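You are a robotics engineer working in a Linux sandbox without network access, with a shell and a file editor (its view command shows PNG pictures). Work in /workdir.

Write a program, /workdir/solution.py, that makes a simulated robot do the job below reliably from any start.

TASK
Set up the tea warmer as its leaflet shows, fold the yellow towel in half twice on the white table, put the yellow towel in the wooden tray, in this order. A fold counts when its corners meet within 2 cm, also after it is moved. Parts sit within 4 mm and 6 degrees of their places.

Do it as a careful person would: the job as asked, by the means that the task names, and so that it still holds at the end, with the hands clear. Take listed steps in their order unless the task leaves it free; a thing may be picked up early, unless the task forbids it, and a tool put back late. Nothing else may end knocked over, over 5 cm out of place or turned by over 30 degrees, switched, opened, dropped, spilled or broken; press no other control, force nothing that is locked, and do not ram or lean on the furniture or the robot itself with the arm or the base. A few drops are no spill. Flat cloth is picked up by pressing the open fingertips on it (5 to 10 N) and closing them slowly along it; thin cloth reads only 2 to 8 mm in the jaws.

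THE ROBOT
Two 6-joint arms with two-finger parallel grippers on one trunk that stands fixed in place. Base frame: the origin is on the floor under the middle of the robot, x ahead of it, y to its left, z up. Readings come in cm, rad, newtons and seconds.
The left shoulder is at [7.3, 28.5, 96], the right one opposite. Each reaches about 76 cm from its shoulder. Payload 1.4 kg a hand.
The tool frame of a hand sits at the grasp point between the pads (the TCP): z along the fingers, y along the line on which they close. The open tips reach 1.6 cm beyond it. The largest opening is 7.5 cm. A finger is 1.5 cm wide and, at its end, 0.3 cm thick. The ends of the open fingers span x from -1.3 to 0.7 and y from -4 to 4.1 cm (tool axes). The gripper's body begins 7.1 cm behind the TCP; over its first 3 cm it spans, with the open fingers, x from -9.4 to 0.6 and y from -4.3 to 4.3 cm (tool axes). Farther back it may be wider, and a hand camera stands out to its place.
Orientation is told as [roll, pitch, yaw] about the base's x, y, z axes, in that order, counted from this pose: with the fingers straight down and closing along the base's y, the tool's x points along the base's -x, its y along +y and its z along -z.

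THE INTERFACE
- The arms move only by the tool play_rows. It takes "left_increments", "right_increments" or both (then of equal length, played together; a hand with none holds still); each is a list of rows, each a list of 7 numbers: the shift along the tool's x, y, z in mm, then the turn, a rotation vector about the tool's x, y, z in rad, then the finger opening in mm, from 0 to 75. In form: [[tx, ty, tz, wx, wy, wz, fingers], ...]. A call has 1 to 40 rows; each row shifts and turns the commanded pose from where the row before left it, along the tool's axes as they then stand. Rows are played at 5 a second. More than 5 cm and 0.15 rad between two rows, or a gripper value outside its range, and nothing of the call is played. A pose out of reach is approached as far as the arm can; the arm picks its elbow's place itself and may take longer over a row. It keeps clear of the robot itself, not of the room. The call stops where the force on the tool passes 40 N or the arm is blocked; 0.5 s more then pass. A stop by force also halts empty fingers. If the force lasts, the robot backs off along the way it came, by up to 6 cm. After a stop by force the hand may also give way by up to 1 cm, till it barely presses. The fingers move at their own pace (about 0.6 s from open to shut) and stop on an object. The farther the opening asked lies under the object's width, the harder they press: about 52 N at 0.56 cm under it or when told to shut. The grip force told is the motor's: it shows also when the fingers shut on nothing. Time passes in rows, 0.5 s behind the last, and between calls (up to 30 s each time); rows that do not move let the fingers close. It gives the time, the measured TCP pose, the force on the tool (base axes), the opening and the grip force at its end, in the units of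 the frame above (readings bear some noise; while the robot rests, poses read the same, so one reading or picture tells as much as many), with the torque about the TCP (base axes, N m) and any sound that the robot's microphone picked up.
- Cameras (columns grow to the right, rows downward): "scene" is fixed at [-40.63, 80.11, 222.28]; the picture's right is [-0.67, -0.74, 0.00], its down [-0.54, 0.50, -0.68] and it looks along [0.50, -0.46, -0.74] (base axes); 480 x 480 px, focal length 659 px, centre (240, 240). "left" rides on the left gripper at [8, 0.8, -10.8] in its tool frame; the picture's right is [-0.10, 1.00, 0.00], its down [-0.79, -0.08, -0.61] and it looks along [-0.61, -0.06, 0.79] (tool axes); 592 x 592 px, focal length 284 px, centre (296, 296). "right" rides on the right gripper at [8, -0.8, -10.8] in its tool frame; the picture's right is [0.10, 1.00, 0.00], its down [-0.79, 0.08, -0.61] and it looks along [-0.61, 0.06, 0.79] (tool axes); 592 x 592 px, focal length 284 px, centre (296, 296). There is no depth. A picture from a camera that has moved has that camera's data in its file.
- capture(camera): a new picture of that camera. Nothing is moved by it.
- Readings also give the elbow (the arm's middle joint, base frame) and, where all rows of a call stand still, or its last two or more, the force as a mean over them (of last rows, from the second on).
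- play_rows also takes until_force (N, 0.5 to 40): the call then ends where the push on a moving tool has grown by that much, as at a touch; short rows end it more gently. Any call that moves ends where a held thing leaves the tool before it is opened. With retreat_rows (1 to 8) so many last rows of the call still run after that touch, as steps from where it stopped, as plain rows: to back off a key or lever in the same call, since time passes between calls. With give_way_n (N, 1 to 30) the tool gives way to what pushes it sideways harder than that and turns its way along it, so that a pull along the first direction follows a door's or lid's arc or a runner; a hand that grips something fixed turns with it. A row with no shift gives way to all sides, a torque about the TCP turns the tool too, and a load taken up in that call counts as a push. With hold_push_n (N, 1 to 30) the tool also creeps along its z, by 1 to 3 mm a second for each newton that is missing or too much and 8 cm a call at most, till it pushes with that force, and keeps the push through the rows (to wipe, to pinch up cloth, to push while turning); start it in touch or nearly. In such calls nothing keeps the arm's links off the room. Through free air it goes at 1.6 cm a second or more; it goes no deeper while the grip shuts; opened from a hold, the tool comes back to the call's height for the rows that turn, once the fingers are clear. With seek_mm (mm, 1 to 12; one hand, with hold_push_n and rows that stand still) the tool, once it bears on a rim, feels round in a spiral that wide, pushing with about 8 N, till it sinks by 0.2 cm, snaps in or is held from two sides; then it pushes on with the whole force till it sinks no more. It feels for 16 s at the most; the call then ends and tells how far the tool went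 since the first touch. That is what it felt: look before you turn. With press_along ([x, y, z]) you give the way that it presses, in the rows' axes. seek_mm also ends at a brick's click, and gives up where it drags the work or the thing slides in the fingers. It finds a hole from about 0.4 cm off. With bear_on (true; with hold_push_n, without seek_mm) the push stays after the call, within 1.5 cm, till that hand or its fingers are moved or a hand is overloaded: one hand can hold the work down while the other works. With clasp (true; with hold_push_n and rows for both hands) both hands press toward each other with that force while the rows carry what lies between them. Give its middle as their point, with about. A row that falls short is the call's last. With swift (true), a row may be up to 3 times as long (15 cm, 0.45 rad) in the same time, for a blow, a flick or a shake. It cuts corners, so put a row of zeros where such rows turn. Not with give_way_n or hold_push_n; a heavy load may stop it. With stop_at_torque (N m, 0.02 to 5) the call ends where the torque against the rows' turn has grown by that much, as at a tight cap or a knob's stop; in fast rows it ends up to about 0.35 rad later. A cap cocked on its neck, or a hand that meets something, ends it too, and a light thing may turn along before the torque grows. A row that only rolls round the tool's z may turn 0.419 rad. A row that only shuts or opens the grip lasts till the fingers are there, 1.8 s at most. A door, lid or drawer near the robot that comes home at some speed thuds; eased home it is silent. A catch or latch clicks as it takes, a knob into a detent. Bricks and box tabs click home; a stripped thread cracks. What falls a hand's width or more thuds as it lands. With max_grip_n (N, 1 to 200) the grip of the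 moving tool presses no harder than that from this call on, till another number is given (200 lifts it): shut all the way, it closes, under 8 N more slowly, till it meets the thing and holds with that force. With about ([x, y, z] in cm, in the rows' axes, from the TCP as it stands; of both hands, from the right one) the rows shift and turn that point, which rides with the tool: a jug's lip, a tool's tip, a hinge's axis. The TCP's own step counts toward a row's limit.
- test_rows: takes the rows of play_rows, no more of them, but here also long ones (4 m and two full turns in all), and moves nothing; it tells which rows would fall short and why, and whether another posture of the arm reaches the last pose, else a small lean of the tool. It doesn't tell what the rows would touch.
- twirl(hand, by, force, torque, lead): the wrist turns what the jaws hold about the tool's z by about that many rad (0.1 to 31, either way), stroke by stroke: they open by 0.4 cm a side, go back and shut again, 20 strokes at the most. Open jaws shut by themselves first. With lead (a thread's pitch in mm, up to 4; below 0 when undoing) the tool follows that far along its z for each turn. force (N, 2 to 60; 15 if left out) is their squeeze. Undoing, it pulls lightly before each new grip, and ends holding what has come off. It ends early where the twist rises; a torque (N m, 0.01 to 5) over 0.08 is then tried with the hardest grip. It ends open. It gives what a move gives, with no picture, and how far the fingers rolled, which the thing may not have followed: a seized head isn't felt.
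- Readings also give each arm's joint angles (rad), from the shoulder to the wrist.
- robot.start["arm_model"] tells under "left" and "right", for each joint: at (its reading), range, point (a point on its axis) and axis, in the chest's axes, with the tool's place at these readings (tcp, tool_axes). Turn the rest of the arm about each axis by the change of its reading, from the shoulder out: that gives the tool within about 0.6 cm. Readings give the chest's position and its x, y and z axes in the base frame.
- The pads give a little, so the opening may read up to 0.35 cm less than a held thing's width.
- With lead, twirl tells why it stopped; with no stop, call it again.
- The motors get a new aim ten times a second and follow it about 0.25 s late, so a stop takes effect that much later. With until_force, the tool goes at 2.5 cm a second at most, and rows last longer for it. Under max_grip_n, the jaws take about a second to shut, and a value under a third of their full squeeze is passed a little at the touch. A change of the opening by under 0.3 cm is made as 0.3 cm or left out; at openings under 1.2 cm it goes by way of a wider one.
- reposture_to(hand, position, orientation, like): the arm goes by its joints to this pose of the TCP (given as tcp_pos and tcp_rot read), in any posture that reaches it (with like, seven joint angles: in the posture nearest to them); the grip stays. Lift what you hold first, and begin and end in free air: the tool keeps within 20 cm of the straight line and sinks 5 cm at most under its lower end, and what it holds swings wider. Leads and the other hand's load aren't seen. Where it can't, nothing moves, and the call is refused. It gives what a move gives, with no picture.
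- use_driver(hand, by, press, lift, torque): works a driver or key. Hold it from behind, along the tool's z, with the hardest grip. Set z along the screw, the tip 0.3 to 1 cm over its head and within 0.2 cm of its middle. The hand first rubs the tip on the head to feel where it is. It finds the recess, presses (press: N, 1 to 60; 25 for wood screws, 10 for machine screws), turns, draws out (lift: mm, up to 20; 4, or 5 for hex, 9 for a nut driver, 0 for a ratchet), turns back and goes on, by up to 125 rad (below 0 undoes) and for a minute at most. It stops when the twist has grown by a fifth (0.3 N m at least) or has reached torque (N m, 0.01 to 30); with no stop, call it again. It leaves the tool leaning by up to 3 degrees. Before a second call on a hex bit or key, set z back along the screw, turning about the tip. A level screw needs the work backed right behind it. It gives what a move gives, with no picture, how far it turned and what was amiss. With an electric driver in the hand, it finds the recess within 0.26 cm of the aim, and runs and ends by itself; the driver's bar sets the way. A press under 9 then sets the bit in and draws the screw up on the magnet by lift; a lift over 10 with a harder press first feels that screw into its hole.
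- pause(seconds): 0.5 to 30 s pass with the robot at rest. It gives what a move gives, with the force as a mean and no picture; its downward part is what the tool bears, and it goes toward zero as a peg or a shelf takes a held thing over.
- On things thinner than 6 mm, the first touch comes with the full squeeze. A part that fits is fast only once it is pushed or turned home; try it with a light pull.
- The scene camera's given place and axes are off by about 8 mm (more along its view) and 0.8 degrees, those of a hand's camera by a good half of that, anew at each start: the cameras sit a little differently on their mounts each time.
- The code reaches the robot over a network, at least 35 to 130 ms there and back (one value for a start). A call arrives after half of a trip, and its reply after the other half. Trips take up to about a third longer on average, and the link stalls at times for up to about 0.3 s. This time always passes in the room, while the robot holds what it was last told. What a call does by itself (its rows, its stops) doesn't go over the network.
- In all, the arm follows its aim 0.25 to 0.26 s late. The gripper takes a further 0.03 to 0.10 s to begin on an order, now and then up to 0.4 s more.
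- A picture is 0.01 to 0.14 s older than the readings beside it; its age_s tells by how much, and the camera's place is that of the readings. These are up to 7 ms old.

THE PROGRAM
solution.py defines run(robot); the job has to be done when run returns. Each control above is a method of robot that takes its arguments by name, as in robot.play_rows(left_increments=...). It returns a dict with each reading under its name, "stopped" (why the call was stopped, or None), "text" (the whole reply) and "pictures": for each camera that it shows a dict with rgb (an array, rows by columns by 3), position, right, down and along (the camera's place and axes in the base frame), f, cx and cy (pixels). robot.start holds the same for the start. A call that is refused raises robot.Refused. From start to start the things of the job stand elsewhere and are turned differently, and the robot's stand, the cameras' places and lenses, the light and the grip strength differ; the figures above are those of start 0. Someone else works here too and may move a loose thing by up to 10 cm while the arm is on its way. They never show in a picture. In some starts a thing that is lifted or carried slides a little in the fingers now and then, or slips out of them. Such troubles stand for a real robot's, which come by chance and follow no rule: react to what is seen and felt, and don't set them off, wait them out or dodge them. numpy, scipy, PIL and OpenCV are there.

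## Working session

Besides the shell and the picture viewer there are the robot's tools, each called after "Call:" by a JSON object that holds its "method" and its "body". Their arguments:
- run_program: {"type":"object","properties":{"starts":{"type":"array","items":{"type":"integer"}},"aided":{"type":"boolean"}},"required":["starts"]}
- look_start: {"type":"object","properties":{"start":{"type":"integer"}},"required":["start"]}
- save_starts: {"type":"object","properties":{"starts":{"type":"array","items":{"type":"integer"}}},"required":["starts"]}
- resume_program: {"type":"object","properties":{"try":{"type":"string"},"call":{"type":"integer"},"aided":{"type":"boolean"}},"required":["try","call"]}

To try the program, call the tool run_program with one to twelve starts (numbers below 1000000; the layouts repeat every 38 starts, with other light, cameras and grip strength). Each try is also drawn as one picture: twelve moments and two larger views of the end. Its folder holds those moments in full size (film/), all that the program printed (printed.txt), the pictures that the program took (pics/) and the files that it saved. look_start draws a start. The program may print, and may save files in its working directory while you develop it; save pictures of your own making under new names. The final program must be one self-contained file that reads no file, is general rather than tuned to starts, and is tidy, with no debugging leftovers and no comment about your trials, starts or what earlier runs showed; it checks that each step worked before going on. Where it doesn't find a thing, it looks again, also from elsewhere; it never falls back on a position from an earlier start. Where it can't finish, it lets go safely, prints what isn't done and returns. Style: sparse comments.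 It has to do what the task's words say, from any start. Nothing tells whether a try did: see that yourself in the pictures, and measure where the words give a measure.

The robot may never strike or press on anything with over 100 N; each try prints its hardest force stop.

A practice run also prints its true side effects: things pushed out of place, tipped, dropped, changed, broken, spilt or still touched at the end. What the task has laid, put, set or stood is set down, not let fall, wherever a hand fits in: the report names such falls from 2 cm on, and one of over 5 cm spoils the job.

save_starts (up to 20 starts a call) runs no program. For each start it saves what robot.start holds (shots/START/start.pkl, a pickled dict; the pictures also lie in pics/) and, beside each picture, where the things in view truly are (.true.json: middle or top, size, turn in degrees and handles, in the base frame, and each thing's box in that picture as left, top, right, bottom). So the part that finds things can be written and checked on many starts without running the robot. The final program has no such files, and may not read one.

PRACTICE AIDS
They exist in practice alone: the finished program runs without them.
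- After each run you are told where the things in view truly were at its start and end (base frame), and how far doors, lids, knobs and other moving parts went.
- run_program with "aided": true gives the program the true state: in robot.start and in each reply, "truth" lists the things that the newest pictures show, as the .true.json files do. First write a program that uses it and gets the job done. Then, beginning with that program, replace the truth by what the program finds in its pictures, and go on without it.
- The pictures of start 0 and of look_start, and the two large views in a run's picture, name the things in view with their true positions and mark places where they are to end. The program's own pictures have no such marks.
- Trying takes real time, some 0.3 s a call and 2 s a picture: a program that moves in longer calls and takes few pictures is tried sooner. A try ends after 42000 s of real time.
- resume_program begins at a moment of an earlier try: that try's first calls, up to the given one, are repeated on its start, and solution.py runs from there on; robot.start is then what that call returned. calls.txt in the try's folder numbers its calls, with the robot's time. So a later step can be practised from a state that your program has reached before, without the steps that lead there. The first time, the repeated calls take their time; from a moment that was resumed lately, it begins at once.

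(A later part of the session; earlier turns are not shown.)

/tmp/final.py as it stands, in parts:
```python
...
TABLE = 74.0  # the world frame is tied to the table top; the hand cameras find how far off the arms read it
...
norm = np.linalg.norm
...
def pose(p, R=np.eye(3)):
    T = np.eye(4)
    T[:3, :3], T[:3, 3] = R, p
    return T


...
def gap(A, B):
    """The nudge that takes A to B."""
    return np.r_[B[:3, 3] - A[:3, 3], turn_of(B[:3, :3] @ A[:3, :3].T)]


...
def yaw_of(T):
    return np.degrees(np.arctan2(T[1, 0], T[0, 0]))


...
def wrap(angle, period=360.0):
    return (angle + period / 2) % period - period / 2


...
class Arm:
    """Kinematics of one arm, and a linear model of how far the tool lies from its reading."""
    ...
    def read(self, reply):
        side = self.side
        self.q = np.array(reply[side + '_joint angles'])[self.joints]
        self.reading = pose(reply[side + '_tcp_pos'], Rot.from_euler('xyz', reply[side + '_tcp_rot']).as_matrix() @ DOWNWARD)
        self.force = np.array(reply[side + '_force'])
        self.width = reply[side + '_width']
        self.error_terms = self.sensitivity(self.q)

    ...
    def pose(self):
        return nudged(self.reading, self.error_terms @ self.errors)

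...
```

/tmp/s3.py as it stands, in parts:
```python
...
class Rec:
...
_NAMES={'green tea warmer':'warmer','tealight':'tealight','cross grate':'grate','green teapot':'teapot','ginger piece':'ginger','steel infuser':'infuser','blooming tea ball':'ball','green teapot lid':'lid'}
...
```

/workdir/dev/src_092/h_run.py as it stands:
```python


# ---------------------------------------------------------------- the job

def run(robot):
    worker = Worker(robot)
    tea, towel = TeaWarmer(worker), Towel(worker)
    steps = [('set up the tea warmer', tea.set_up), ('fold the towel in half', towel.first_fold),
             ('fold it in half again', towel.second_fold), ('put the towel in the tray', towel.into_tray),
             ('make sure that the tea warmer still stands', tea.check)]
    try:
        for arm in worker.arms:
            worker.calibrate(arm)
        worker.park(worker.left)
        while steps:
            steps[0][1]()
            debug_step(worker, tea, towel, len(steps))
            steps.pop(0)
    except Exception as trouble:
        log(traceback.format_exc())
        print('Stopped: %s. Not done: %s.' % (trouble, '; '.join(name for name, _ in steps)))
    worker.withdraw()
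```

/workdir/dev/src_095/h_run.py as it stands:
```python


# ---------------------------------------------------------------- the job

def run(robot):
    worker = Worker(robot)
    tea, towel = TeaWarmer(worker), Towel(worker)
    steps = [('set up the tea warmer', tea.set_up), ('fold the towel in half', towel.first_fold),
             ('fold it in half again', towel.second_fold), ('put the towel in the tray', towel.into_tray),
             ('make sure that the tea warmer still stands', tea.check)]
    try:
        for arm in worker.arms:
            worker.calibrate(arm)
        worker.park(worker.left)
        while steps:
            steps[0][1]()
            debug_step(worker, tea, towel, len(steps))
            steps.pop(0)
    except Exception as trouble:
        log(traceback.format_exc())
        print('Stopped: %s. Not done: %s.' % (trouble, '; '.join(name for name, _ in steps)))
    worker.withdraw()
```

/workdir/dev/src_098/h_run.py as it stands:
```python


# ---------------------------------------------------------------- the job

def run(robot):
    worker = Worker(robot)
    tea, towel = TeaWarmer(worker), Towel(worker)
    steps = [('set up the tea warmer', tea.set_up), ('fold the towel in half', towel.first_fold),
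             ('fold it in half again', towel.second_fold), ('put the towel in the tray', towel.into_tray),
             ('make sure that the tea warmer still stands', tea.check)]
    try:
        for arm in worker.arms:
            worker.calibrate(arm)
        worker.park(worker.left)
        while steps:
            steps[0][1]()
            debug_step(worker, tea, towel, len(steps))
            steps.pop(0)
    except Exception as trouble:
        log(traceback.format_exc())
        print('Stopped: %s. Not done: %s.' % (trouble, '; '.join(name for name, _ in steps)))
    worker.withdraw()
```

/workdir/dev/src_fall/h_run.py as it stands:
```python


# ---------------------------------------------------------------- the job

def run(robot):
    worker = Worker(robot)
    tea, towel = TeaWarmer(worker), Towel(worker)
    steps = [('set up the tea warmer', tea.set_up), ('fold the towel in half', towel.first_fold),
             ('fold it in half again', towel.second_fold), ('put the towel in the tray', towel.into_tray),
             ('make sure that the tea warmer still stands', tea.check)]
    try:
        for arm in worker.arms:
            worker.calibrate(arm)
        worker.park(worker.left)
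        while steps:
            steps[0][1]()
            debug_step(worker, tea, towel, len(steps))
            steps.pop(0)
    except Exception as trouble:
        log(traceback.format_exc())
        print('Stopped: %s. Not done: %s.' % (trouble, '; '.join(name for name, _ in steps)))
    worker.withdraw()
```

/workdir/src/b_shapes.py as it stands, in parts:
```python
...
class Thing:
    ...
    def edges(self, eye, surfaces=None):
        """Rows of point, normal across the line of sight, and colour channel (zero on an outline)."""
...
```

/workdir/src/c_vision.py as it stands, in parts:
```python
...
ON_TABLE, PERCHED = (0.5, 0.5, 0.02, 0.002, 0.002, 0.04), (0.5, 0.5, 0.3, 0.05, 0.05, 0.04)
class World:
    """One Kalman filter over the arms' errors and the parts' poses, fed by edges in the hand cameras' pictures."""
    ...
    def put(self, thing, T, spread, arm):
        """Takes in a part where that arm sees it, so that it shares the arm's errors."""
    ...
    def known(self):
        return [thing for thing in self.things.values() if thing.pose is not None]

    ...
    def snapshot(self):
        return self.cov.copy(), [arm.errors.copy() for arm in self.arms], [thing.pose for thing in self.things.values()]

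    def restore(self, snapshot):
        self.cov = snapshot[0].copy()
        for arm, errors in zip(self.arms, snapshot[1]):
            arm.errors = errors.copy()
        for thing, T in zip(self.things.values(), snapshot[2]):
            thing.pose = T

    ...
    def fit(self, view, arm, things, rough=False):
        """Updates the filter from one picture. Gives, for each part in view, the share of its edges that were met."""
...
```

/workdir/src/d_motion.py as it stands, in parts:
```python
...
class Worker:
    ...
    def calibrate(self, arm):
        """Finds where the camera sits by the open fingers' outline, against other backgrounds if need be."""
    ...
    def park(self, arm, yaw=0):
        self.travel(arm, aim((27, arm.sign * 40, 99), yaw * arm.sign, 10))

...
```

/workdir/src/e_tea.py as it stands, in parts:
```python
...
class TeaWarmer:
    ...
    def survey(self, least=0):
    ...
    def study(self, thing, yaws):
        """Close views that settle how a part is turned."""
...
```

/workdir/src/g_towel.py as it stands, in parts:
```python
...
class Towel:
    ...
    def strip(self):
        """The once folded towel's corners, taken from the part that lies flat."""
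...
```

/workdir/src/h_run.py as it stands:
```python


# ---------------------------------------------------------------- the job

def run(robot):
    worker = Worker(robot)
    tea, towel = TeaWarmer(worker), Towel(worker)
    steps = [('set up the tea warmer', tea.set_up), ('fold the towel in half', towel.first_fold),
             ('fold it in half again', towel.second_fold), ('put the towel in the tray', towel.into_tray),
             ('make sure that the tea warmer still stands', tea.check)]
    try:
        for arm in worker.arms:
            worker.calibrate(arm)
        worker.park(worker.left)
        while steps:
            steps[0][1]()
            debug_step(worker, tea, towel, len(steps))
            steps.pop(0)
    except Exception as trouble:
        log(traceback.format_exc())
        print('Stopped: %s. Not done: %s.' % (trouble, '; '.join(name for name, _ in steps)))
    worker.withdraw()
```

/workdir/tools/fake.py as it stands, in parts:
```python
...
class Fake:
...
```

View /workdir/view/m.png

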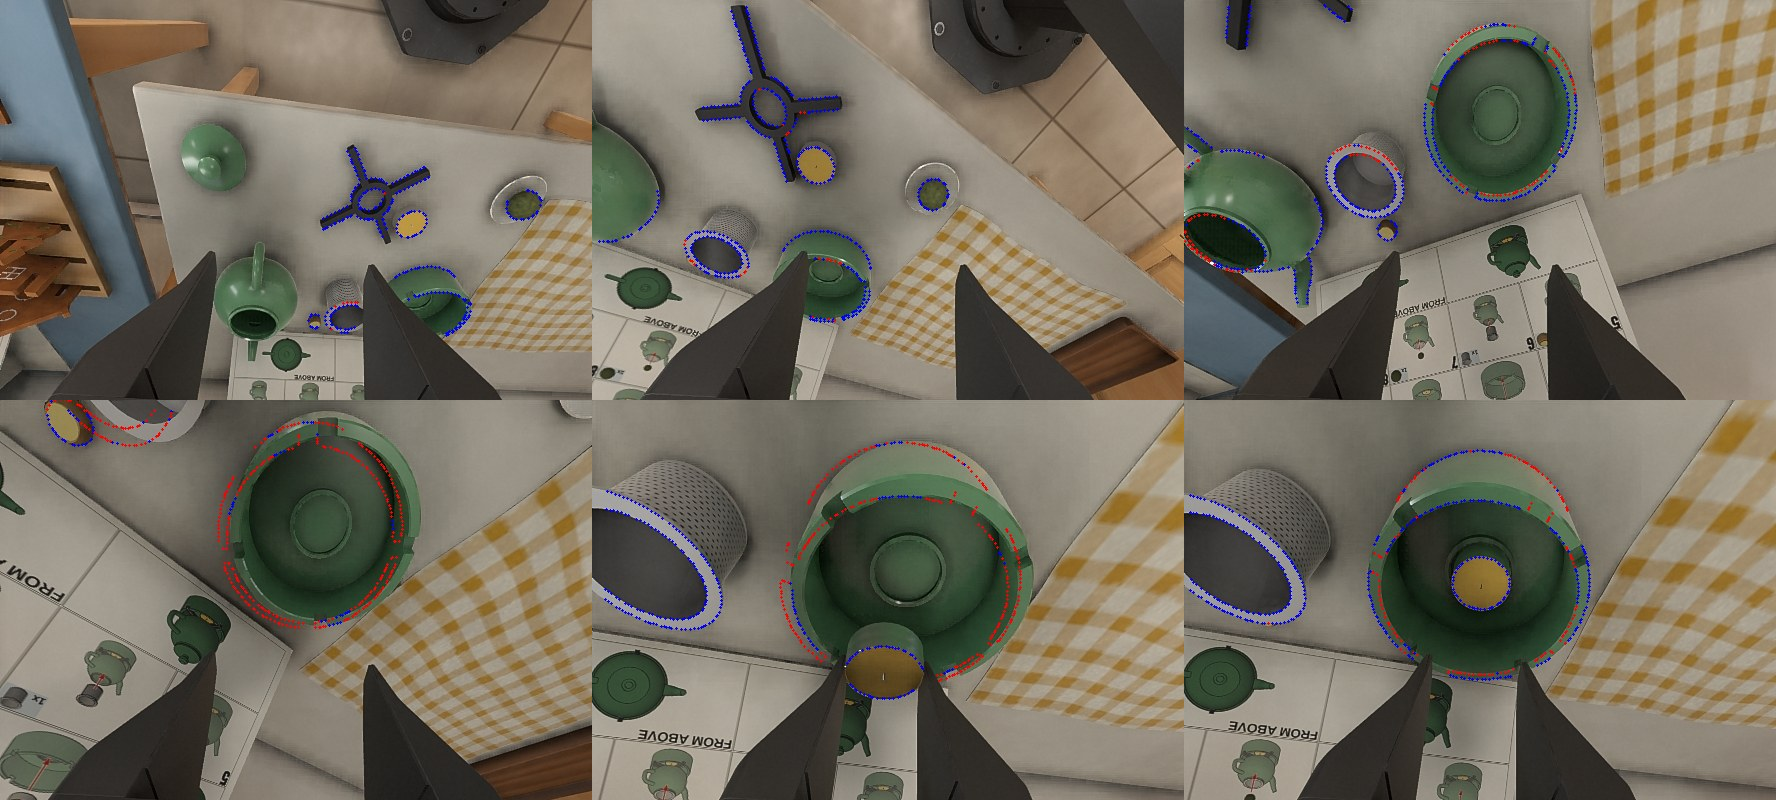

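```bash
cd /workdir && sed -n 1,50p runs/110_start205/dev.txt | cut -c1-220; cat /tmp/t123.py; cat tools/fake.py; cat src/a_core.py | sed -n 100,235p
```

```text
  #1 capture {'camera': 'left'} 0.5s
   mount left [  8.26   1.42 -11.16] 0.9423076923076923
  #2 capture {'camera': 'right'} 0.4s
   mount right [  7.69  -0.52 -10.62] 0.8653846153846154
  #3 t3 l n10 [27.22 40.06 99.05] [  0. -10.   0.] F [-0.8, -1.4, -0.6] w 7.49 0.0    1.4s
   travel left [27. 40. 99.] 0 height 99.0 miss [-0.22 -0.06 -0.05]
  #4 t5 r n8 [ 36.15 -35.93  99.26] [  0. -15.   0.] F [0.2, 0.2, 0.4] w 7.49 0.2    1.1s
   travel right [ 36. -36.  99.] 0 height 99.6 miss [-0.15 -0.07 -0.26]
  #5 capture {'camera': 'right'} 0.5s
     met   
     cand teapot [ 47.4 -20.2  74. ] 0.95 0.37
     cand teapot [ 44.6 -44.2  74. ] 0.95 0.14
     cand teapot [ 58.6 -20.2  74. ] 0.5 0.21
     cand warmer [ 48.2 -19.   74. ] 0.94 0.99
     cand grate [ 33.8 -31.4  74. ] 0.86 1.0
     cand lid [ 63.4 -42.2  74. ] 0.67 0.33
     cand tealight [ 36.6 -26.2  74. ] 1.0 1.0
     cand ball [ 33.8 -13.8  74.3] 0.8 0.94
     cand infuser [ 49. -33.  74.] 1.0 0.93
     cand ginger [ 55.8 -39.4  74. ] 0.67 1.0
  #6 t11 r n8 [ 28.58 -41.31  96.73] [ 5. -1. -5.] F [0.3, -0.2, 0.6] w 7.49 0.0    2.5s
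   travel right [ 28. -42.  97.] -10 height 99.9 miss [0.16 0.09 0.09]
  #7 capture {'camera': 'right'} 0.5s
     doubt {'warmer': np.float64(0.2), 'grate': np.float64(0.14), 'tealight': np.float64(0.0), 'ball': np.float64(0.28), 'ginger': np.float64(0.0), 'infuser': np.float64(0.09)}
     met warme:1.00/70 grate:0.99/125 teali:1.00/26 ball:1.00/25 ginge:1.00/10 infus:1.00/37  
     cand teapot [ 46.2 -47.   74. ] 0.97 0.93
     cand lid [ 28.2 -48.2  74. ] 0.95 1.0
  #8 t14 r n8 [ 30.07 -22.56  95.73] [ 4. -3. 21.] F [0.3, 0.9, 0.5] w 7.49 0.1    1.6s
   travel right [ 30. -22.  96.] 15 height 97.0 miss [ 0.   -0.28  0.04]
  #9 capture {'camera': 'right'} 0.5s
     doubt {'warmer': np.float64(0.12), 'grate': np.float64(0.19), 'teapot': np.float64(0.06), 'tealight': np.float64(0.0), 'ball': np.float64(0.11), 'infuser': np.float64(0.2)}
     met warme:0.99/100 grate:0.96/167 teapo:1.00/28 teali:1.00/35 ball:1.00/30 infus:0.91/89  
  #10 t18 r n17 [ 49.79 -23.5   95.49] [  3.  -2. -31.] F [-4.6, -0.8, -1.8] w 7.49 0.0  row 12 (row 12: joint 4 at its end (1 is at the shoulder); short by 0.9 cm   1.6s
   travel right [ 53.28 -23.88  90.19] -45 height 96.0 miss [ 3.44 -0.22 -5.6 ]
  #11 capture {'camera': 'right'} 0.5s
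     met warme:0.65/237 grate:1.00/32 teapo:0.69/166 ginge:1.00/17 infus:0.71/116  
   study warmer 37.2 []
  #12 t22 r n17 [ 51.04 -20.26  90.17] [ 3. -7. 32.] F [-3.8, -1.6, -0.9] w 7.49 0.0    2.0s
   travel right [ 52.05 -19.83  90.36] 30 height 95.5 miss [-0.06  0.36 -0.01]
  #13 capture {'camera': 'right'} 0.5s
     wide ginger 0.05 0.85
     met warme:0.12/284 ginge:0.83/23 infus:0.20/65  
   study warmer 70.4 [np.float64(70.5)]
== step tealight
   plan tealight 7.95 [-80.   0.  15.] 
  #14 test_rows {'right_increments': [[166.15482631345657, 27.135113897218663, 97.05036223145825, 0.41740129148142535, -0.002103971723716603, 1.8752765491990984, 75.0], [6.8407593540858604, 3.175223470897384, 33.19156596
  #15 t30 r n25 [ 36.6  -25.1   81.94] [ -6. -11. -76.] F [0.0, -0.5, 1.1] w 5.21 0.1    2.9s
   travel right [ 36.93 -25.38  82.34] -80 height 90.2 miss [-0.34 -0.36 -0.05]
  #16 capture {'camera': 'right'} 0.6s
     met warme:0.76/201 grate:0.95/114 teapo:0.91/11 teali:1.00/46  
exec(open('/workdir/tools/fake.py').read()); exec(open('/workdir/src/h_run.py').read())
F=Fake(sys.argv[1],int(sys.argv[2]))
try: run(Rec(F))
except End as e: print('end',e)
"""Offline replay of a recorded try through the code in src (exec this; then Fake(run))."""
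import sys,glob,os,cv2,numpy as np,pickle
sys.path.insert(0,'/workdir/tools')
from recs import load
os.makedirs('/tmp/fake',exist_ok=True); os.chdir('/tmp/fake')
for _f in sorted(glob.glob('/workdir/src/*.py'))+['/workdir/dev/rec.py','/workdir/dev/lab.py','/workdir/dev/x13.py']: exec(compile(open(_f).read(),_f,'exec'))
class End(BaseException): pass
class Fake:
    class Refused(Exception): pass
    def __init__(s,run,upto=10**9):
        s.rec=load(run); s.start=s.rec[0][2]; s.i=0; s.upto=upto
        files=sorted(glob.glob(f'/workdir/runs/{run}/pics/*.png')); caps=[i for i,r in enumerate(s.rec) if r[0]=='capture']; s.files=dict(zip(caps,files[-len(caps):]))
    def __getattr__(s,name):
        def call(**k):
            s.i+=1
            if s.i>min(s.upto,len(s.rec)-1) or s.rec[s.i][0]!=name: raise End((s.i,name))
            r=s.rec[s.i][2]
            if name=='capture': r['pictures'][k['camera']]['rgb']=cv2.imread(s.files[s.i])[...,::-1].copy()
            return r
        return call
    return (angle + period / 2) % period - period / 2


def heading(yaw):
    return np.array([np.cos(np.radians(yaw)), np.sin(np.radians(yaw)), 0.0])


def unit(v):
    return v / np.maximum(norm(v, axis=-1, keepdims=True), 1e-9)


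# ---------------------------------------------------------------- arms

class Arm:
    """Kinematics of one arm, and a linear model of how far the tool lies from its reading."""

    MASSES = (1.0, 0.8, 0.4, 0.75)
    # Spread of: joint offsets, joint sag per N m, base tilt, tool offset, base shift, and what is left over at a posture.
    SPREAD = np.r_[np.radians([0.5, 1.2, 1.2, 4.5, 2.5, 3.5, 0.01, 0.1, 0.2, 0.6, 0.8, 0.1, 0.3, 0.4]),
                   [0.15] * 3, np.radians([0.7, 0.5, 0.3]), 0.25, 0.25, 0.35, [0.1] * 3, np.radians([0.25] * 3)]

    def __init__(self, start, side):
        model = start['arm_model'][side]
        self.side = side
        self.sign = 1.0 if side == 'left' else -1.0
        self.joints = [j for j, (low, high) in enumerate(model['range']) if high > low]
        chest = pose(start['chest position'], np.array(start['chest axes']).T)
        self.at = np.array(model['at'])[self.joints]
        self.low, self.high = np.array(model['range'])[self.joints].T
        self.axes = unit(np.array(model['axis'])[self.joints]) @ chest[:3, :3].T
        self.points = apply(chest, np.array(model['point'])[self.joints])
        self.tool = chest @ pose(model['tcp'], turn(turn_of(np.array(model['tool_axes']).T)))
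        self.opening, self.held, self.thing = 7.5, None, None
        self.load, self.load_at = 0.0, np.zeros(3)
        self.errors = np.zeros(len(self.SPREAD))
        self.mount = self.white = None
        self.zero = np.zeros((6, len(self.SPREAD)))  # the arm reads its place best with the hand hanging ahead of the shoulder
        self.zero[:3, :14] = self.sensitivity(self.inverse([aim((38, 30 * self.sign, 88))])[0][0])[:3, :14]
        self.read(start)

    def read(self, reply):
        side = self.side
        self.q = np.array(reply[side + '_joint angles'])[self.joints]
        self.reading = pose(reply[side + '_tcp_pos'], Rot.from_euler('xyz', reply[side + '_tcp_rot']).as_matrix() @ DOWNWARD)
        self.force = np.array(reply[side + '_force'])
        self.width = reply[side + '_width']
        self.error_terms = self.sensitivity(self.q)

    @property
    def pose(self):
        return nudged(self.reading, self.error_terms @ self.errors)

    def persistence(self, q):
        """The share of the leftover error at the present posture that also holds at q."""
        return np.exp(-norm(q - self.q) / 0.5 - 0.02)

    def commands(self, poses):
        """The readings at which the tool truly has these poses."""
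        postures = self.inverse([nudged(T, -self.error_terms @ self.errors) for T in poses])[0]
        return [nudged(T, -self.sensitivity(q) @ np.r_[self.errors[:-6], self.errors[-6:] * self.persistence(q)])
                for T, q in zip(poses, postures)]

    def room(self, poses):
        return self.inverse([nudged(T, -self.error_terms @ self.errors) for T in poses])[1]

    def body_room(self, poses):
        """How far the camera and the hand's corners stay from the robot's own platform and shoulders."""
        marks = [(8, 0.8 * self.sign, -10.8), (0.6, 5, -8), (0.6, -5, -8)]
        X = abs(np.array([apply(nudged(T, -self.error_terms @ self.errors), marks) for T in poses]))
        platform = norm(np.maximum(X - [14.8, 44, 82.8], 0), axis=2)
        shoulder = norm(X[..., :2] - [6, 30], axis=2) - 4.4
        return (np.minimum(platform, shoulder) - [4.3, 2.7, 2.7]).min(1)

    def bearing(self, p):
        x, y = p[:2] - self.points[0, :2]
        return np.degrees(np.arctan2(y, x))

    def within_reach(self, poses, pivot=np.zeros(3)):
        """The poses, leant outward or inward as far as the arm needs."""
        poses = list(poses)
        for _ in range(10):
            leans = np.where(self.body_room(poses) < 0.3, -0.06, 0.08 * (self.room(poses) < 0.04))
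            if not leans.any():
                break
            axes = [heading(self.bearing(T[:3, 3]) * (lean > 0) - 90) * lean for T, lean in zip(poses, leans)]
            poses = [nudged(T @ pose(pivot), np.r_[0, 0, 0, axis]) @ pose(-pivot) for T, axis in zip(poses, axes)]
        return poses

    def forward(self, q):
        n = len(q)
        R, t = np.tile(np.eye(3), (n, 1, 1)), np.zeros((n, 3))
        axes, points = np.zeros((n, 6, 3)), np.zeros((n, 6, 3))
        for j, (a, p) in enumerate(zip(self.axes, self.points)):
            axes[:, j], points[:, j] = R @ a, R @ p + t
            R = R @ turn(np.outer(q[:, j] - self.at[j], a))
            t = points[:, j] - R @ p
        tcp = R @ self.tool[:3, 3] + t
        jacobian = np.concatenate([np.cross(axes, tcp[:, None] - points), axes], 2).transpose(0, 2, 1)
        return tcp, R @ self.tool[:3, :3], jacobian, axes, points

    def inverse(self, poses):
        """Joint angles for the poses, and the room (rad) left to the limits; negative when out of reach."""
        T = np.array(poses)
        offset = T[:, :2, 3] - self.points[0, :2]
        q = np.tile([0.0, 0.5, 1.4, 0.9, 1.57, 0.0], (len(T), 1))
        q[:, 0] = np.arctan2(offset[:, 1], offset[:, 0]) * self.axes[0, 2]
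        weight = np.repeat([0.1, 1.0], 3)
        for _ in range(22):
            tcp, R, J = self.forward(q)[:3]
            e = np.c_[T[:, :3, 3] - tcp, turn_of(T[:, :3, :3] @ R.transpose(0, 2, 1))] * weight
            J = J * weight[:, None]
            Jt = J.transpose(0, 2, 1)
            step = np.linalg.solve(Jt @ J + 0.003 * np.eye(6), Jt @ e[..., None])[..., 0]
            step /= np.maximum(1.0, abs(step).max(1, keepdims=True) / 0.4)
            q = np.clip(q + step, self.low - [0, 0, -0.1, 0.5, 0, 1.2], self.high + [0, 0, 0, 0.5, 0, 1.2])
        room = np.minimum(q - self.low - [0, 0, 0.2, 0, 0.3, 0], self.high - q - [0, 0, 0, 0, 0.3, 0]).min(1)
        return q, np.where(norm(e, axis=1) < 0.01, room, -1.0)

    def sensitivity(self, q):
        """Nudge of the true tool pose per unit of each error term."""
        tcp, R, J, axes, points = (v[0] for v in self.forward(q[None]))
        weights = zip(self.MASSES + (self.load,), (*points[2:5], points[5] + 4 * R[:, 2], tcp + R @ self.load_at), (2, 3, 4, 6, 6))
        torque = sum(m * 0.098 * (axes * np.cross(UP, x - points)).sum(1) * (np.arange(6) < k) for m, x, k in weights)
        tilts = np.c_[np.cross(np.eye(3)[:2], tcp - points[0]), np.eye(3)[:2]].T
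        return np.c_[J, J * torque, tilts, np.kron(np.eye(2), R), np.eye(6)[:, :3], np.eye(6)] - self.zero


def rows_between(start, stops, openings, counts):
    rows = []
    for stop, opening, n in zip(stops, openings, counts):
        R, step = start[:3, :3], gap(start, stop) / n
        for _ in range(n):
            rows.append([*map(float, R.T @ step[:3] * 10), *map(float, R.T @ step[3:]), float(opening * 10)])
            R = turn(step[3:]) @ R
        start = stop
    return rows
```

```bash
cd /workdir && cat > /tmp/t130.py <<'EOF'
exec(open('/workdir/tools/fake.py').read()); exec(open('/workdir/src/h_run.py').read())
F=Fake(sys.argv[1],int(sys.argv[2]))
R=Rec(F)
def log(*a):
    if not str(a[0]).startswith('  #'): print(*a)
_look=TeaWarmer.look
def look(self,*w):
    v=_look(self,*w); a=self.arm
    T={_NAMES[n]:t for n,t in R.truth.items() if n in _NAMES}
    print('#',R.n,'err/sig',np.round(a.errors/Arm.SPREAD,1))
    g=gap(a.reading,a.pose); print('    hand',g[:3],np.degrees(g[3:]))
    print('    ',' '.join(f"{t.name[:5]}{np.round(t.pose[:2,3]-T[t.name]['centre'][:2],1)}" for t in self.world.known() if t.name in T and t.holder is None), 'wyaw', self.warmer.pose is not None and round(yaw_of(self.warmer.pose),1))
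    return v
TeaWarmer.look=look
try: run(R)
except End as e: print('end',e)
EOF
python /tmp/t130.py 110_start205 13; python tools/pm.py 2 592 0,0,592,592 110_start205:2,5
```

```text
   mount left [  8.26   1.42 -11.16] 0.9423076923076923
   mount right [  7.69  -0.52 -10.62] 0.8653846153846154
   travel left [27. 40. 99.] 0 height 99.0 miss [-0.22 -0.06 -0.05]
   travel right [ 36. -36.  99.] 0 height 99.6 miss [-0.15 -0.07 -0.26]
     met   
     cand teapot [ 47.4 -20.2  74. ] 0.95 0.37
     cand teapot [ 44.6 -44.2  74. ] 0.95 0.14
     cand teapot [ 58.6 -20.2  74. ] 0.5 0.21
     cand warmer [ 48.2 -19.   74. ] 0.94 0.99
     cand grate [ 33.8 -31.4  74. ] 0.86 1.0
     cand lid [ 63.4 -42.2  74. ] 0.67 0.33
     cand tealight [ 36.6 -26.2  74. ] 1.0 1.0
     cand ball [ 33.8 -13.8  74.3] 0.8 0.94
     cand infuser [ 49. -33.  74.] 1.0 0.93
     cand ginger [ 55.8 -39.4  74. ] 0.67 1.0
# 5 err/sig [-0.3 -0.1 -0.3 -0.9  1.4  1.6  0.   0.  -0.3 -0.1  0.   0.  -0.2 -0.  -0.   0.  -0.1  0.4 -0.   0.1 -0.   0.   0.3  0.  -0.   0.1 -0.1 -0.  -0.1]
    hand [-0.34 -0.36  0.68] [-3.18 -4.24 -6.65]
     warme[ 3.1 -2.9] grate[0.7 0.4] teali[ 1.9 -0.1] ball[4.5 0.6] ginge[-0.3 -4.1] infus[ 0.4 -2.7] wyaw 32.9
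   travel right [ 28. -42.  97.] -10 height 99.9 miss [0.16 0.09 0.09]
     doubt {'warmer': np.float64(0.2), 'grate': np.float64(0.14), 'tealight': np.float64(0.0), 'ball': np.float64(0.28), 'ginger': np.float64(0.0), 'infuser': np.float64(0.09)}
     met warme:1.00/70 grate:0.99/125 teali:1.00/26 ball:1.00/25 ginge:1.00/10 infus:1.00/37  
     cand teapot [ 46.2 -47.   74. ] 0.97 0.93
     cand lid [ 28.2 -48.2  74. ] 0.95 1.0
# 7 err/sig [-1.  -0.4 -0.  -0.9  1.4  1.4  0.  -0.  -0.2 -0.4 -0.  -0.  -0.1 -0.3  0.  -0.  -0.1  0.3 -0.4  0.1 -0.   0.   0.6 -6.5 14.6  0.1  7.5 -6.4 -2. ]
    hand [-1.46  0.86  0.22] [-3.37 -4.02 -5.87]
     warme[ 3.  -2.8] grate[0.7 0.4] teapo[-2.  -2.4] lid[-2.9  1.2] teali[ 1.7 -0.1] ball[4.3 0.6] ginge[-0.3 -3.9] infus[ 0.4 -2.6] wyaw 33.3
   travel right [ 30. -22.  96.] 15 height 97.0 miss [ 0.   -0.28  0.04]
     doubt {'warmer': np.float64(0.12), 'grate': np.float64(0.19), 'teapot': np.float64(0.06), 'tealight': np.float64(0.0), 'ball': np.float64(0.11), 'infuser': np.float64(0.2)}
     met warme:0.99/100 grate:0.96/167 teapo:1.00/28 teali:1.00/35 ball:1.00/30 infus:0.91/89  
# 9 err/sig [-2.1 -0.3 -0.6 -0.7  1.6  1.   0.  -0.  -0.5  0.1 -0.  -0.   0.3 -0.1 -0.  -0.6 -0.2 -0.6 -0.2  0.2 -0.   0.   0.4 21.8  8.5  0.5  7.4  2.5 -1.5]
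    hand [2.33 1.44 0.28] [-0.   -4.8  -5.21]
     warme[ 2.4 -2.7] grate[0.3 0.3] teapo[-2.2 -2.4] lid[-3.1  1. ] teali[ 1.3 -0.2] ball[3.6 0.5] ginge[-0.6 -3.8] infus[ 0.1 -2.5] wyaw 34.0
   travel right [ 53.28 -23.88  90.19] -45 height 96.0 miss [ 3.44 -0.22 -5.6 ]
     met warme:0.65/237 grate:1.00/32 teapo:0.69/166 ginge:1.00/17 infus:0.71/116  
# 11 err/sig [-5.5 -1.7  1.1 -1.4  1.3 -0.1  0.   1.3  1.3  1.3 -0.1  0.   0.  -0.4 -1.9  1.7 -0.6 -1.6  0.1 -0.3 -0.   0.   0.1  2.3 -1.9 -0.7  0.9 -0.2  1.4]
    hand [ 1.41 -0.53 -0.01] [-1.74 -5.34 -2.13]
     warme[ 1.8 -1.2] grate[0.2 1.1] teapo[-1.7 -1.2] lid[-2.4  1.5] teali[1.1 0.7] ball[2.9 1.3] ginge[-0.3 -2.3] infus[ 0.  -1.1] wyaw 37.2
   study warmer 37.2 []
   travel right [ 52.05 -19.83  90.36] 30 height 95.5 miss [-0.06  0.36 -0.01]
     wide ginger 0.05 0.85
     met warme:0.12/284 ginge:0.83/23 infus:0.20/65  
# 13 err/sig [-5.6 -1.7  1.  -1.4  1.3 -0.1  0.   1.3  1.3  1.4 -0.1  0.   0.1 -0.4 -1.8  1.4 -0.6 -1.5  0.1 -0.2 -0.   0.   0.1  0.5 -0.2 -0.3  0.1 -0.2  0.2]
    hand [1.12 0.04 0.16] [-1.41 -4.44 -2.39]
     warme[ 1.4 -0.9] grate[0.1 1. ] teapo[-1.7 -1.2] lid[-2.5  1.4] teali[1.  0.6] ball[2.9 1.2] ginge[-1.5 -1.5] infus[-0.1 -1.5] wyaw 37.5
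   study warmer 70.4 [np.float64(70.5)]
== step tealight
   plan tealight 7.95 [-80.   0.  15.] 
end (14, 'test_rows')
```

View /workdir/view/m.png

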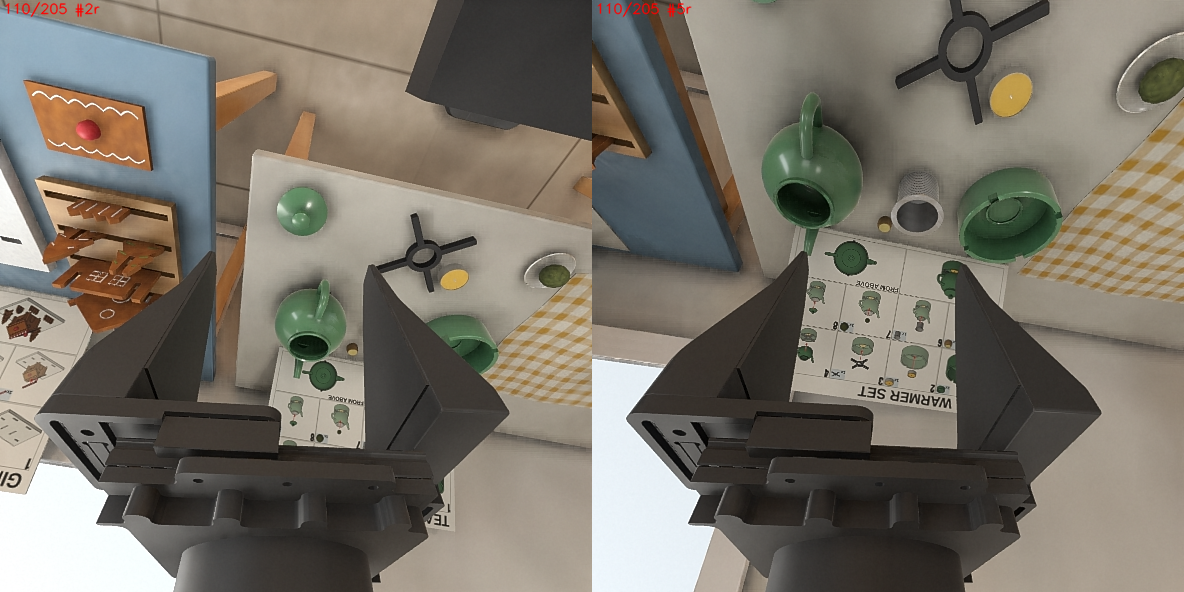

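```bash
cd /workdir && cat > /tmp/t131.py <<'EOF'
exec(open('/workdir/tools/fake.py').read()); exec(open('/workdir/src/h_run.py').read())
F=Fake(sys.argv[1],int(sys.argv[2]))
R=Rec(F)
def log(*a):
    if 'doubt' in str(a[0]): print(*a)
_find=World.find
def state(self,a):
    g=gap(a.reading,a.pose); C=a.error_terms@self.cov[self.slots[a],self.slots[a]]@a.error_terms.T; s=np.sqrt(np.diag(C))
    return f"{g[:3]} {np.degrees(g[3:])} sig {s[:3]} {np.degrees(s[3:])}"
def find(self,view,arm,thing,*a):
    ok=_find(self,view,arm,thing,*a)
    if ok: print('#',R.n,thing.name.ljust(9),state(self,arm),thing.pose[:2,3])
    return ok
World.find=find
_look=Worker.look
def look(self,arm,*w):
    v=_look(self,arm,*w); print('#',R.n,'look'.ljust(9),state(self.world,arm)); return v
Worker.look=look
try: run(R)
except End as e: print('end',e)
EOF
python /tmp/t131.py 110_start205 11; echo; python /tmp/t131.py 110_start202 11;  echo; python /tmp/t131.py 110_start204 11; grep -c doubt runs/10[23]_*/dev.txt | tr '\n' ' '
```

```text
# 5 look      [0. 0. 0.] [0. 0. 0.] sig [0.51 0.5  0.7 ] [2.83 4.94 3.5 ]
# 5 warmer    [-0.22 -0.36  0.65] [-3.01 -4.38 -0.04] sig [0.46 0.34 0.16] [0.34 0.31 3.45] [ 50.45 -20.69]
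# 5 grate     [-0.2  -0.37  0.74] [-3.17 -4.29 -0.04] sig [0.46 0.34 0.1 ] [0.24 0.21 3.45] [ 33.95 -31.59]
# 5 tealight  [-0.21 -0.37  0.74] [-3.22 -4.31 -0.05] sig [0.46 0.34 0.07] [0.19 0.17 3.44] [ 36.68 -26.27]
# 5 ball      [-0.22 -0.37  0.74] [-3.31 -4.38  0.09] sig [0.46 0.34 0.06] [0.17 0.14 3.34] [ 33.79 -14.04]
# 5 infuser   [-0.33 -0.37  0.7 ] [-3.19 -4.3  -6.66] sig [0.46 0.34 0.05] [0.14 0.13 0.57] [ 49.13 -34.51]
# 5 ginger    [-0.34 -0.36  0.68] [-3.18 -4.24 -6.65] sig [0.46 0.34 0.05] [0.13 0.11 0.56] [ 55.35 -39.11]
     doubt {'warmer': np.float64(0.2), 'grate': np.float64(0.14), 'tealight': np.float64(0.0), 'ball': np.float64(0.28), 'ginger': np.float64(0.0), 'infuser': np.float64(0.09)}
# 7 look      [-1.46  0.86  0.17] [-3.3  -4.07 -5.86] sig [0.45 0.35 0.08] [0.13 0.14 0.56]
# 7 teapot    [-1.46  0.86  0.23] [-3.37 -4.01 -5.86] sig [0.45 0.35 0.06] [0.1  0.12 0.55] [ 45.96 -47.08]
# 7 lid       [-1.46  0.86  0.22] [-3.37 -4.02 -5.87] sig [0.45 0.35 0.04] [0.08 0.1  0.55] [ 28.11 -48.49]
     doubt {'warmer': np.float64(0.12), 'grate': np.float64(0.19), 'teapot': np.float64(0.06), 'tealight': np.float64(0.0), 'ball': np.float64(0.11), 'infuser': np.float64(0.2)}
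# 9 look      [2.33 1.44 0.28] [-0.   -4.8  -5.21] sig [0.44 0.33 0.05] [0.12 0.14 0.53]
# 11 look      [ 1.41 -0.53 -0.01] [-1.74 -5.34 -2.13] sig [0.42 0.31 0.05] [0.19 0.26 0.49]
end (12, 'play_rows')

# 5 look      [0. 0. 0.] [0. 0. 0.] sig [0.5  0.51 0.69] [2.83 4.94 3.5 ]
# 5 teapot    [ 0.12 -0.03  0.24] [ 1.44 -0.07 -0.41] sig [0.45 0.34 0.09] [0.29 0.35 3.46] [ 41.45 -46.89]
# 5 warmer    [ 0.13 -0.05  0.26] [ 1.6  -0.36 -0.25] sig [0.45 0.34 0.05] [0.13 0.2  2.96] [ 44.22 -24.68]
# 5 tealight  [ 0.12 -0.05  0.25] [ 1.57 -0.45 -0.23] sig [0.45 0.34 0.04] [0.1  0.16 2.94] [ 32.45 -27.3 ]
# 5 ball      [ 0.12 -0.06  0.24] [ 1.56 -0.49 -0.24] sig [0.45 0.34 0.03] [0.09 0.14 2.93] [ 28.   -19.44]
# 5 infuser   [ 0.11 -0.05  0.23] [ 1.55 -0.48 -0.25] sig [0.45 0.34 0.03] [0.08 0.12 2.93] [ 43.09 -35.76]
# 7 look      [ 0.24 -0.12  0.15] [ 1.62 -1.14  1.27] sig [0.39 0.34 0.05] [0.11 0.13 0.85]
# 7 grate     [ 0.24 -0.12  0.15] [ 1.59 -1.19  1.32] sig [0.39 0.34 0.04] [0.09 0.11 0.82] [ 27.98 -36.88]
# 7 lid       [ 0.23 -0.12  0.11] [ 1.62 -1.25  1.28] sig [0.39 0.34 0.03] [0.07 0.1  0.81] [ 26.05 -55.44]
# 7 ginger    [ 0.23 -0.12  0.1 ] [ 1.63 -1.28  1.27] sig [0.39 0.34 0.03] [0.06 0.09 0.8 ] [ 23.7  -34.96]
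# 9 look      [-0.17  0.01  0.12] [1.62 0.24 0.78] sig [0.35 0.31 0.04] [0.1  0.12 0.63]
# 11 look      [0.   0.12 0.02] [1.67 0.05 0.88] sig [0.32 0.3  0.03] [0.11 0.16 0.58]
end (12, 'play_rows')

# 5 look      [0. 0. 0.] [0. 0. 0.] sig [0.5  0.51 0.69] [2.84 4.94 3.5 ]
# 5 teapot    [ 0.03  0.15 -0.05] [ 0.73  2.35 -5.04] sig [0.46 0.34 0.23] [0.34 0.35 3.28] [ 57.15 -59.83]
# 5 warmer    [0.09 0.14 0.13] [ 0.92  2.51 -5.21] sig [0.45 0.34 0.12] [0.16 0.2  3.27] [ 59.48 -37.16]
# 5 grate     [0.1  0.14 0.19] [ 0.97  2.59 -5.27] sig [0.45 0.34 0.09] [0.13 0.15 3.26] [ 42.15 -51.56]
# 5 lid       [0.1  0.14 0.2 ] [ 0.94  2.61 -5.26] sig [0.45 0.34 0.07] [0.1  0.12 3.24] [ 40.48 -66.96]
# 5 tealight  [0.1  0.14 0.2 ] [ 0.93  2.61 -5.27] sig [0.45 0.34 0.06] [0.09 0.11 3.24] [ 46.4  -38.57]
# 5 ball      [0.1  0.14 0.19] [ 0.92  2.61 -5.28] sig [0.45 0.34 0.05] [0.08 0.1  3.22] [ 44.19 -30.64]
# 5 ginger    [0.1  0.14 0.19] [ 0.91  2.6  -5.27] sig [0.45 0.34 0.05] [0.07 0.09 3.21] [ 39.85 -38.12]
# 7 look      [0.26 0.43 0.41] [1.96 2.18 1.01] sig [0.39 0.35 0.07] [0.1  0.12 0.67]
# 9 look      [ 0.2  -0.31  0.36] [-0.65  2.58  0.83] sig [0.35 0.32 0.11] [0.23 0.19 0.63]
# 9 infuser   [ 0.2  -0.31  0.34] [-0.69  2.5   0.77] sig [0.35 0.32 0.09] [0.18 0.14 0.62] [ 62.27 -45.99]
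# 11 look      [ 0.25  0.07 -0.5 ] [0.04 3.5  0.7 ] sig [0.35 0.34 0.04] [0.13 0.19 0.53]
end (12, 'play_rows')
runs/102_start102/dev.txt:0 runs/102_start105/dev.txt:0 runs/102_start108/dev.txt:0 runs/102_start111/dev.txt:5 runs/102_start114/dev.txt:1 runs/102_start117/dev.txt:0 runs/102_start120/dev.txt:0 runs/102_start123/dev.txt:4 runs/102_start126/dev.txt:0 runs/102_start129/dev.txt:0 runs/102_start132/dev.txt:0 runs/102_start135/dev.txt:3 runs/103_start111/dev.txt:0 runs/103_start123/dev.txt:0 runs/103_start129/dev.txt:2 runs/103_start135/dev.txt:1 runs/103_start138/dev.txt:1 runs/103_start141/dev.txt:0 runs/103_start144/dev.txt:0 runs/103_start147/dev.txt:1 runs/103_start150/dev.txt:0 runs/103_start153/dev.txt:0 runs/103_start156/dev.txt:0 runs/103_start159/dev.txt:5 
```

```bash
cd /workdir && cat > tools/first.py <<'EOF'
"""first.py RUN... : replays the survey; prints errors of the parts and the warmer's turn"""
exec(open('/workdir/tools/fake.py').read()); exec(open('/workdir/src/h_run.py').read())
import multiprocessing as mp
cv2.setNumThreads(1)
if os.environ.get('PATCH'): exec(open(os.environ['PATCH']).read())
def one(run):
    global log
    F=Fake(run); R=Rec(F); notes=[]
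    def log(*a):
        if 'doubt' in str(a[0]) or 'LOST' in str(a[0]) or 'wide' in str(a[0]): notes.append(str(a[0]).strip()[0]+str(R.n))
    w=Worker(R); tea=TeaWarmer(w); a=w.right; sig=[]; mets=[]
    _l=tea.look
    def look(*k):
        v=_l(*k); C=a.error_terms@w.world.cov[w.world.slots[a],w.world.slots[a]]@a.error_terms.T
        sig.append((np.degrees(gap(a.reading,a.pose)[5]),np.degrees(C[5,5]**.5))); mets.append(v.met.get(tea.warmer,np.nan)); return v
    tea.look=look
    try:
        for arm in w.arms: w.calibrate(arm)
        w.park(w.left); tea.survey(3); tea.study(tea.warmer,(-30,30)); end=''
    except End as e: end=f'END{e}'
    T={_NAMES[n]:t for n,t in F.start['truth'] and {t['name']:t for t in F.start['truth']}.items() if n in _NAMES}
    T.update({_NAMES[n]:t for n,t in R.truth.items() if n in _NAMES})
    e=[norm(t.pose[:2,3]-T[t.name]['centre'][:2]) for t in w.world.known() if t.name in T]
    wy=wrap(yaw_of(tea.warmer.pose)-T['warmer']['yaw'],90) if tea.warmer.pose is not None else np.nan
    return run,max(e),wy,f"{run} worst {max(e):.1f} wyaw {wy:.1f} first {sig[0][0]:.1f}/{sig[0][1]:.1f} last {sig[-1][0]:.1f}/{sig[-1][1]:.1f} met {mets[-2]:.2f} {mets[-1]:.2f} {' '.join(notes)} {end}"
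runs=[os.path.basename(d) for r in sys.argv[1:] for d in sorted(glob.glob(f'/workdir/runs/{r}*'))]
with mp.Pool(2) as p: out=p.map(one,runs,1)
for r,e,wy,s in out:
    if os.environ.get('ALL') or e>1.0 or abs(wy)>1.5 or 'END' in s or ' d' in s: print(s)
print('n',len(out),'mean worst',np.mean([o[1] for o in out]).round(2),'rms wyaw',np.sqrt(np.nanmean([o[2]**2 for o in out])).round(2))
EOF
cat > /tmp/pB.py <<'EOF'
def best_of(self, view, arm, thing, poses, keep=False):
    before, fits = self.snapshot(), []
    for T in ([None] if keep else []) + poses:
        self.restore(before)
        if T is not None:
            self.put(thing, T, ON_TABLE if T[2, 3] < TABLE + 0.5 else PERCHED, arm)
        share = self.fit(view, arm, [thing]).get(thing, 0)
        fits.append(((share - 0.7) * len(view.edges.get(thing, ())) + 8 * (T is None), share, self.snapshot()))
    _, share, state = max(fits, key=lambda fit: fit[0])
    self.restore(state)
    return share
World.best_of=best_of
EOF
export OMP_NUM_THREADS=1 OPENBLAS_NUM_THREADS=1; time python tools/first.py 097 098 102 103 110; time PATCH=/tmp/pB.py python tools/first.py 097 098 102 103 110
```

```text
097_start38 worst 1.8 wyaw -2.1 first -1.8/3.1 last -4.3/0.6 met 0.83 0.71 w9 
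097_start84 worst 3.2 wyaw 4.9 first 13.7/2.5 last 2.6/0.5 met 0.86 0.74 d7 w11 
097_start90 worst 1.3 wyaw 0.3 first -4.6/3.2 last 1.6/0.5 met 0.79 0.76  
098_start77 worst 2.1 wyaw 3.1 first 2.5/0.6 last -1.7/0.5 met 0.90 0.94  
102_start111 worst 1.0 wyaw 1.6 first 2.0/0.7 last 1.0/0.5 met 0.70 0.74  
102_start114 worst 1.4 wyaw -1.9 first -1.5/3.2 last -4.0/0.6 met 0.83 0.76  
102_start129 worst 1.3 wyaw -3.0 first -4.9/1.0 last 2.5/0.5 met 0.75 0.66  
102_start132 worst 1.5 wyaw 2.2 first 5.4/0.5 last 4.6/0.4 met 0.79 0.68  
103_start129 worst 2.6 wyaw -5.9 first -6.5/0.6 last -0.2/0.5 met nan 0.68 d7 d9 w11 L11 
103_start138 worst 1.0 wyaw 2.0 first 1.4/1.0 last -1.8/0.5 met 0.75 0.74  
103_start153 worst 2.2 wyaw 3.7 first 2.6/0.5 last -1.0/0.5 met 0.92 0.91  
110_start204 worst 1.0 wyaw -0.2 first -5.3/3.2 last 1.1/0.5 met 0.77 0.80  
110_start205 worst 3.5 wyaw 25.4 first -6.7/0.6 last -2.4/0.5 met 0.65 0.12 d7 d9 w13 
n 52 mean worst 0.87 rms wyaw 3.86
097_start38 worst 1.1 wyaw -1.7 first -1.7/3.4 last -3.9/0.6 met 0.79 0.72  END(14, 'play_rows')
097_start64 worst 0.6 wyaw 0.0 first 0.4/3.4 last -0.2/0.6 met 0.80 0.78  END(14, 'play_rows')
097_start84 worst 1.8 wyaw 2.4 first 14.1/2.6 last 0.1/0.6 met 0.85 0.76 d7 d11 w11 L11 
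097_start90 worst 1.1 wyaw 0.0 first -4.7/3.3 last 1.3/0.6 met 0.79 0.77  
102_start102 worst 0.7 wyaw 0.1 first -0.0/3.4 last -0.1/0.6 met 0.81 0.85  END(16, 'play_rows')
102_start114 worst 1.3 wyaw -1.8 first -1.5/3.4 last -4.0/0.6 met 0.77 0.74  
n 52 mean worst 0.61 rms wyaw 0.77
real	2m34.173s
user	4m55.107s
sys	0m1.624s

real	2m1.995s
user	3m56.628s
sys	0m1.080s
```

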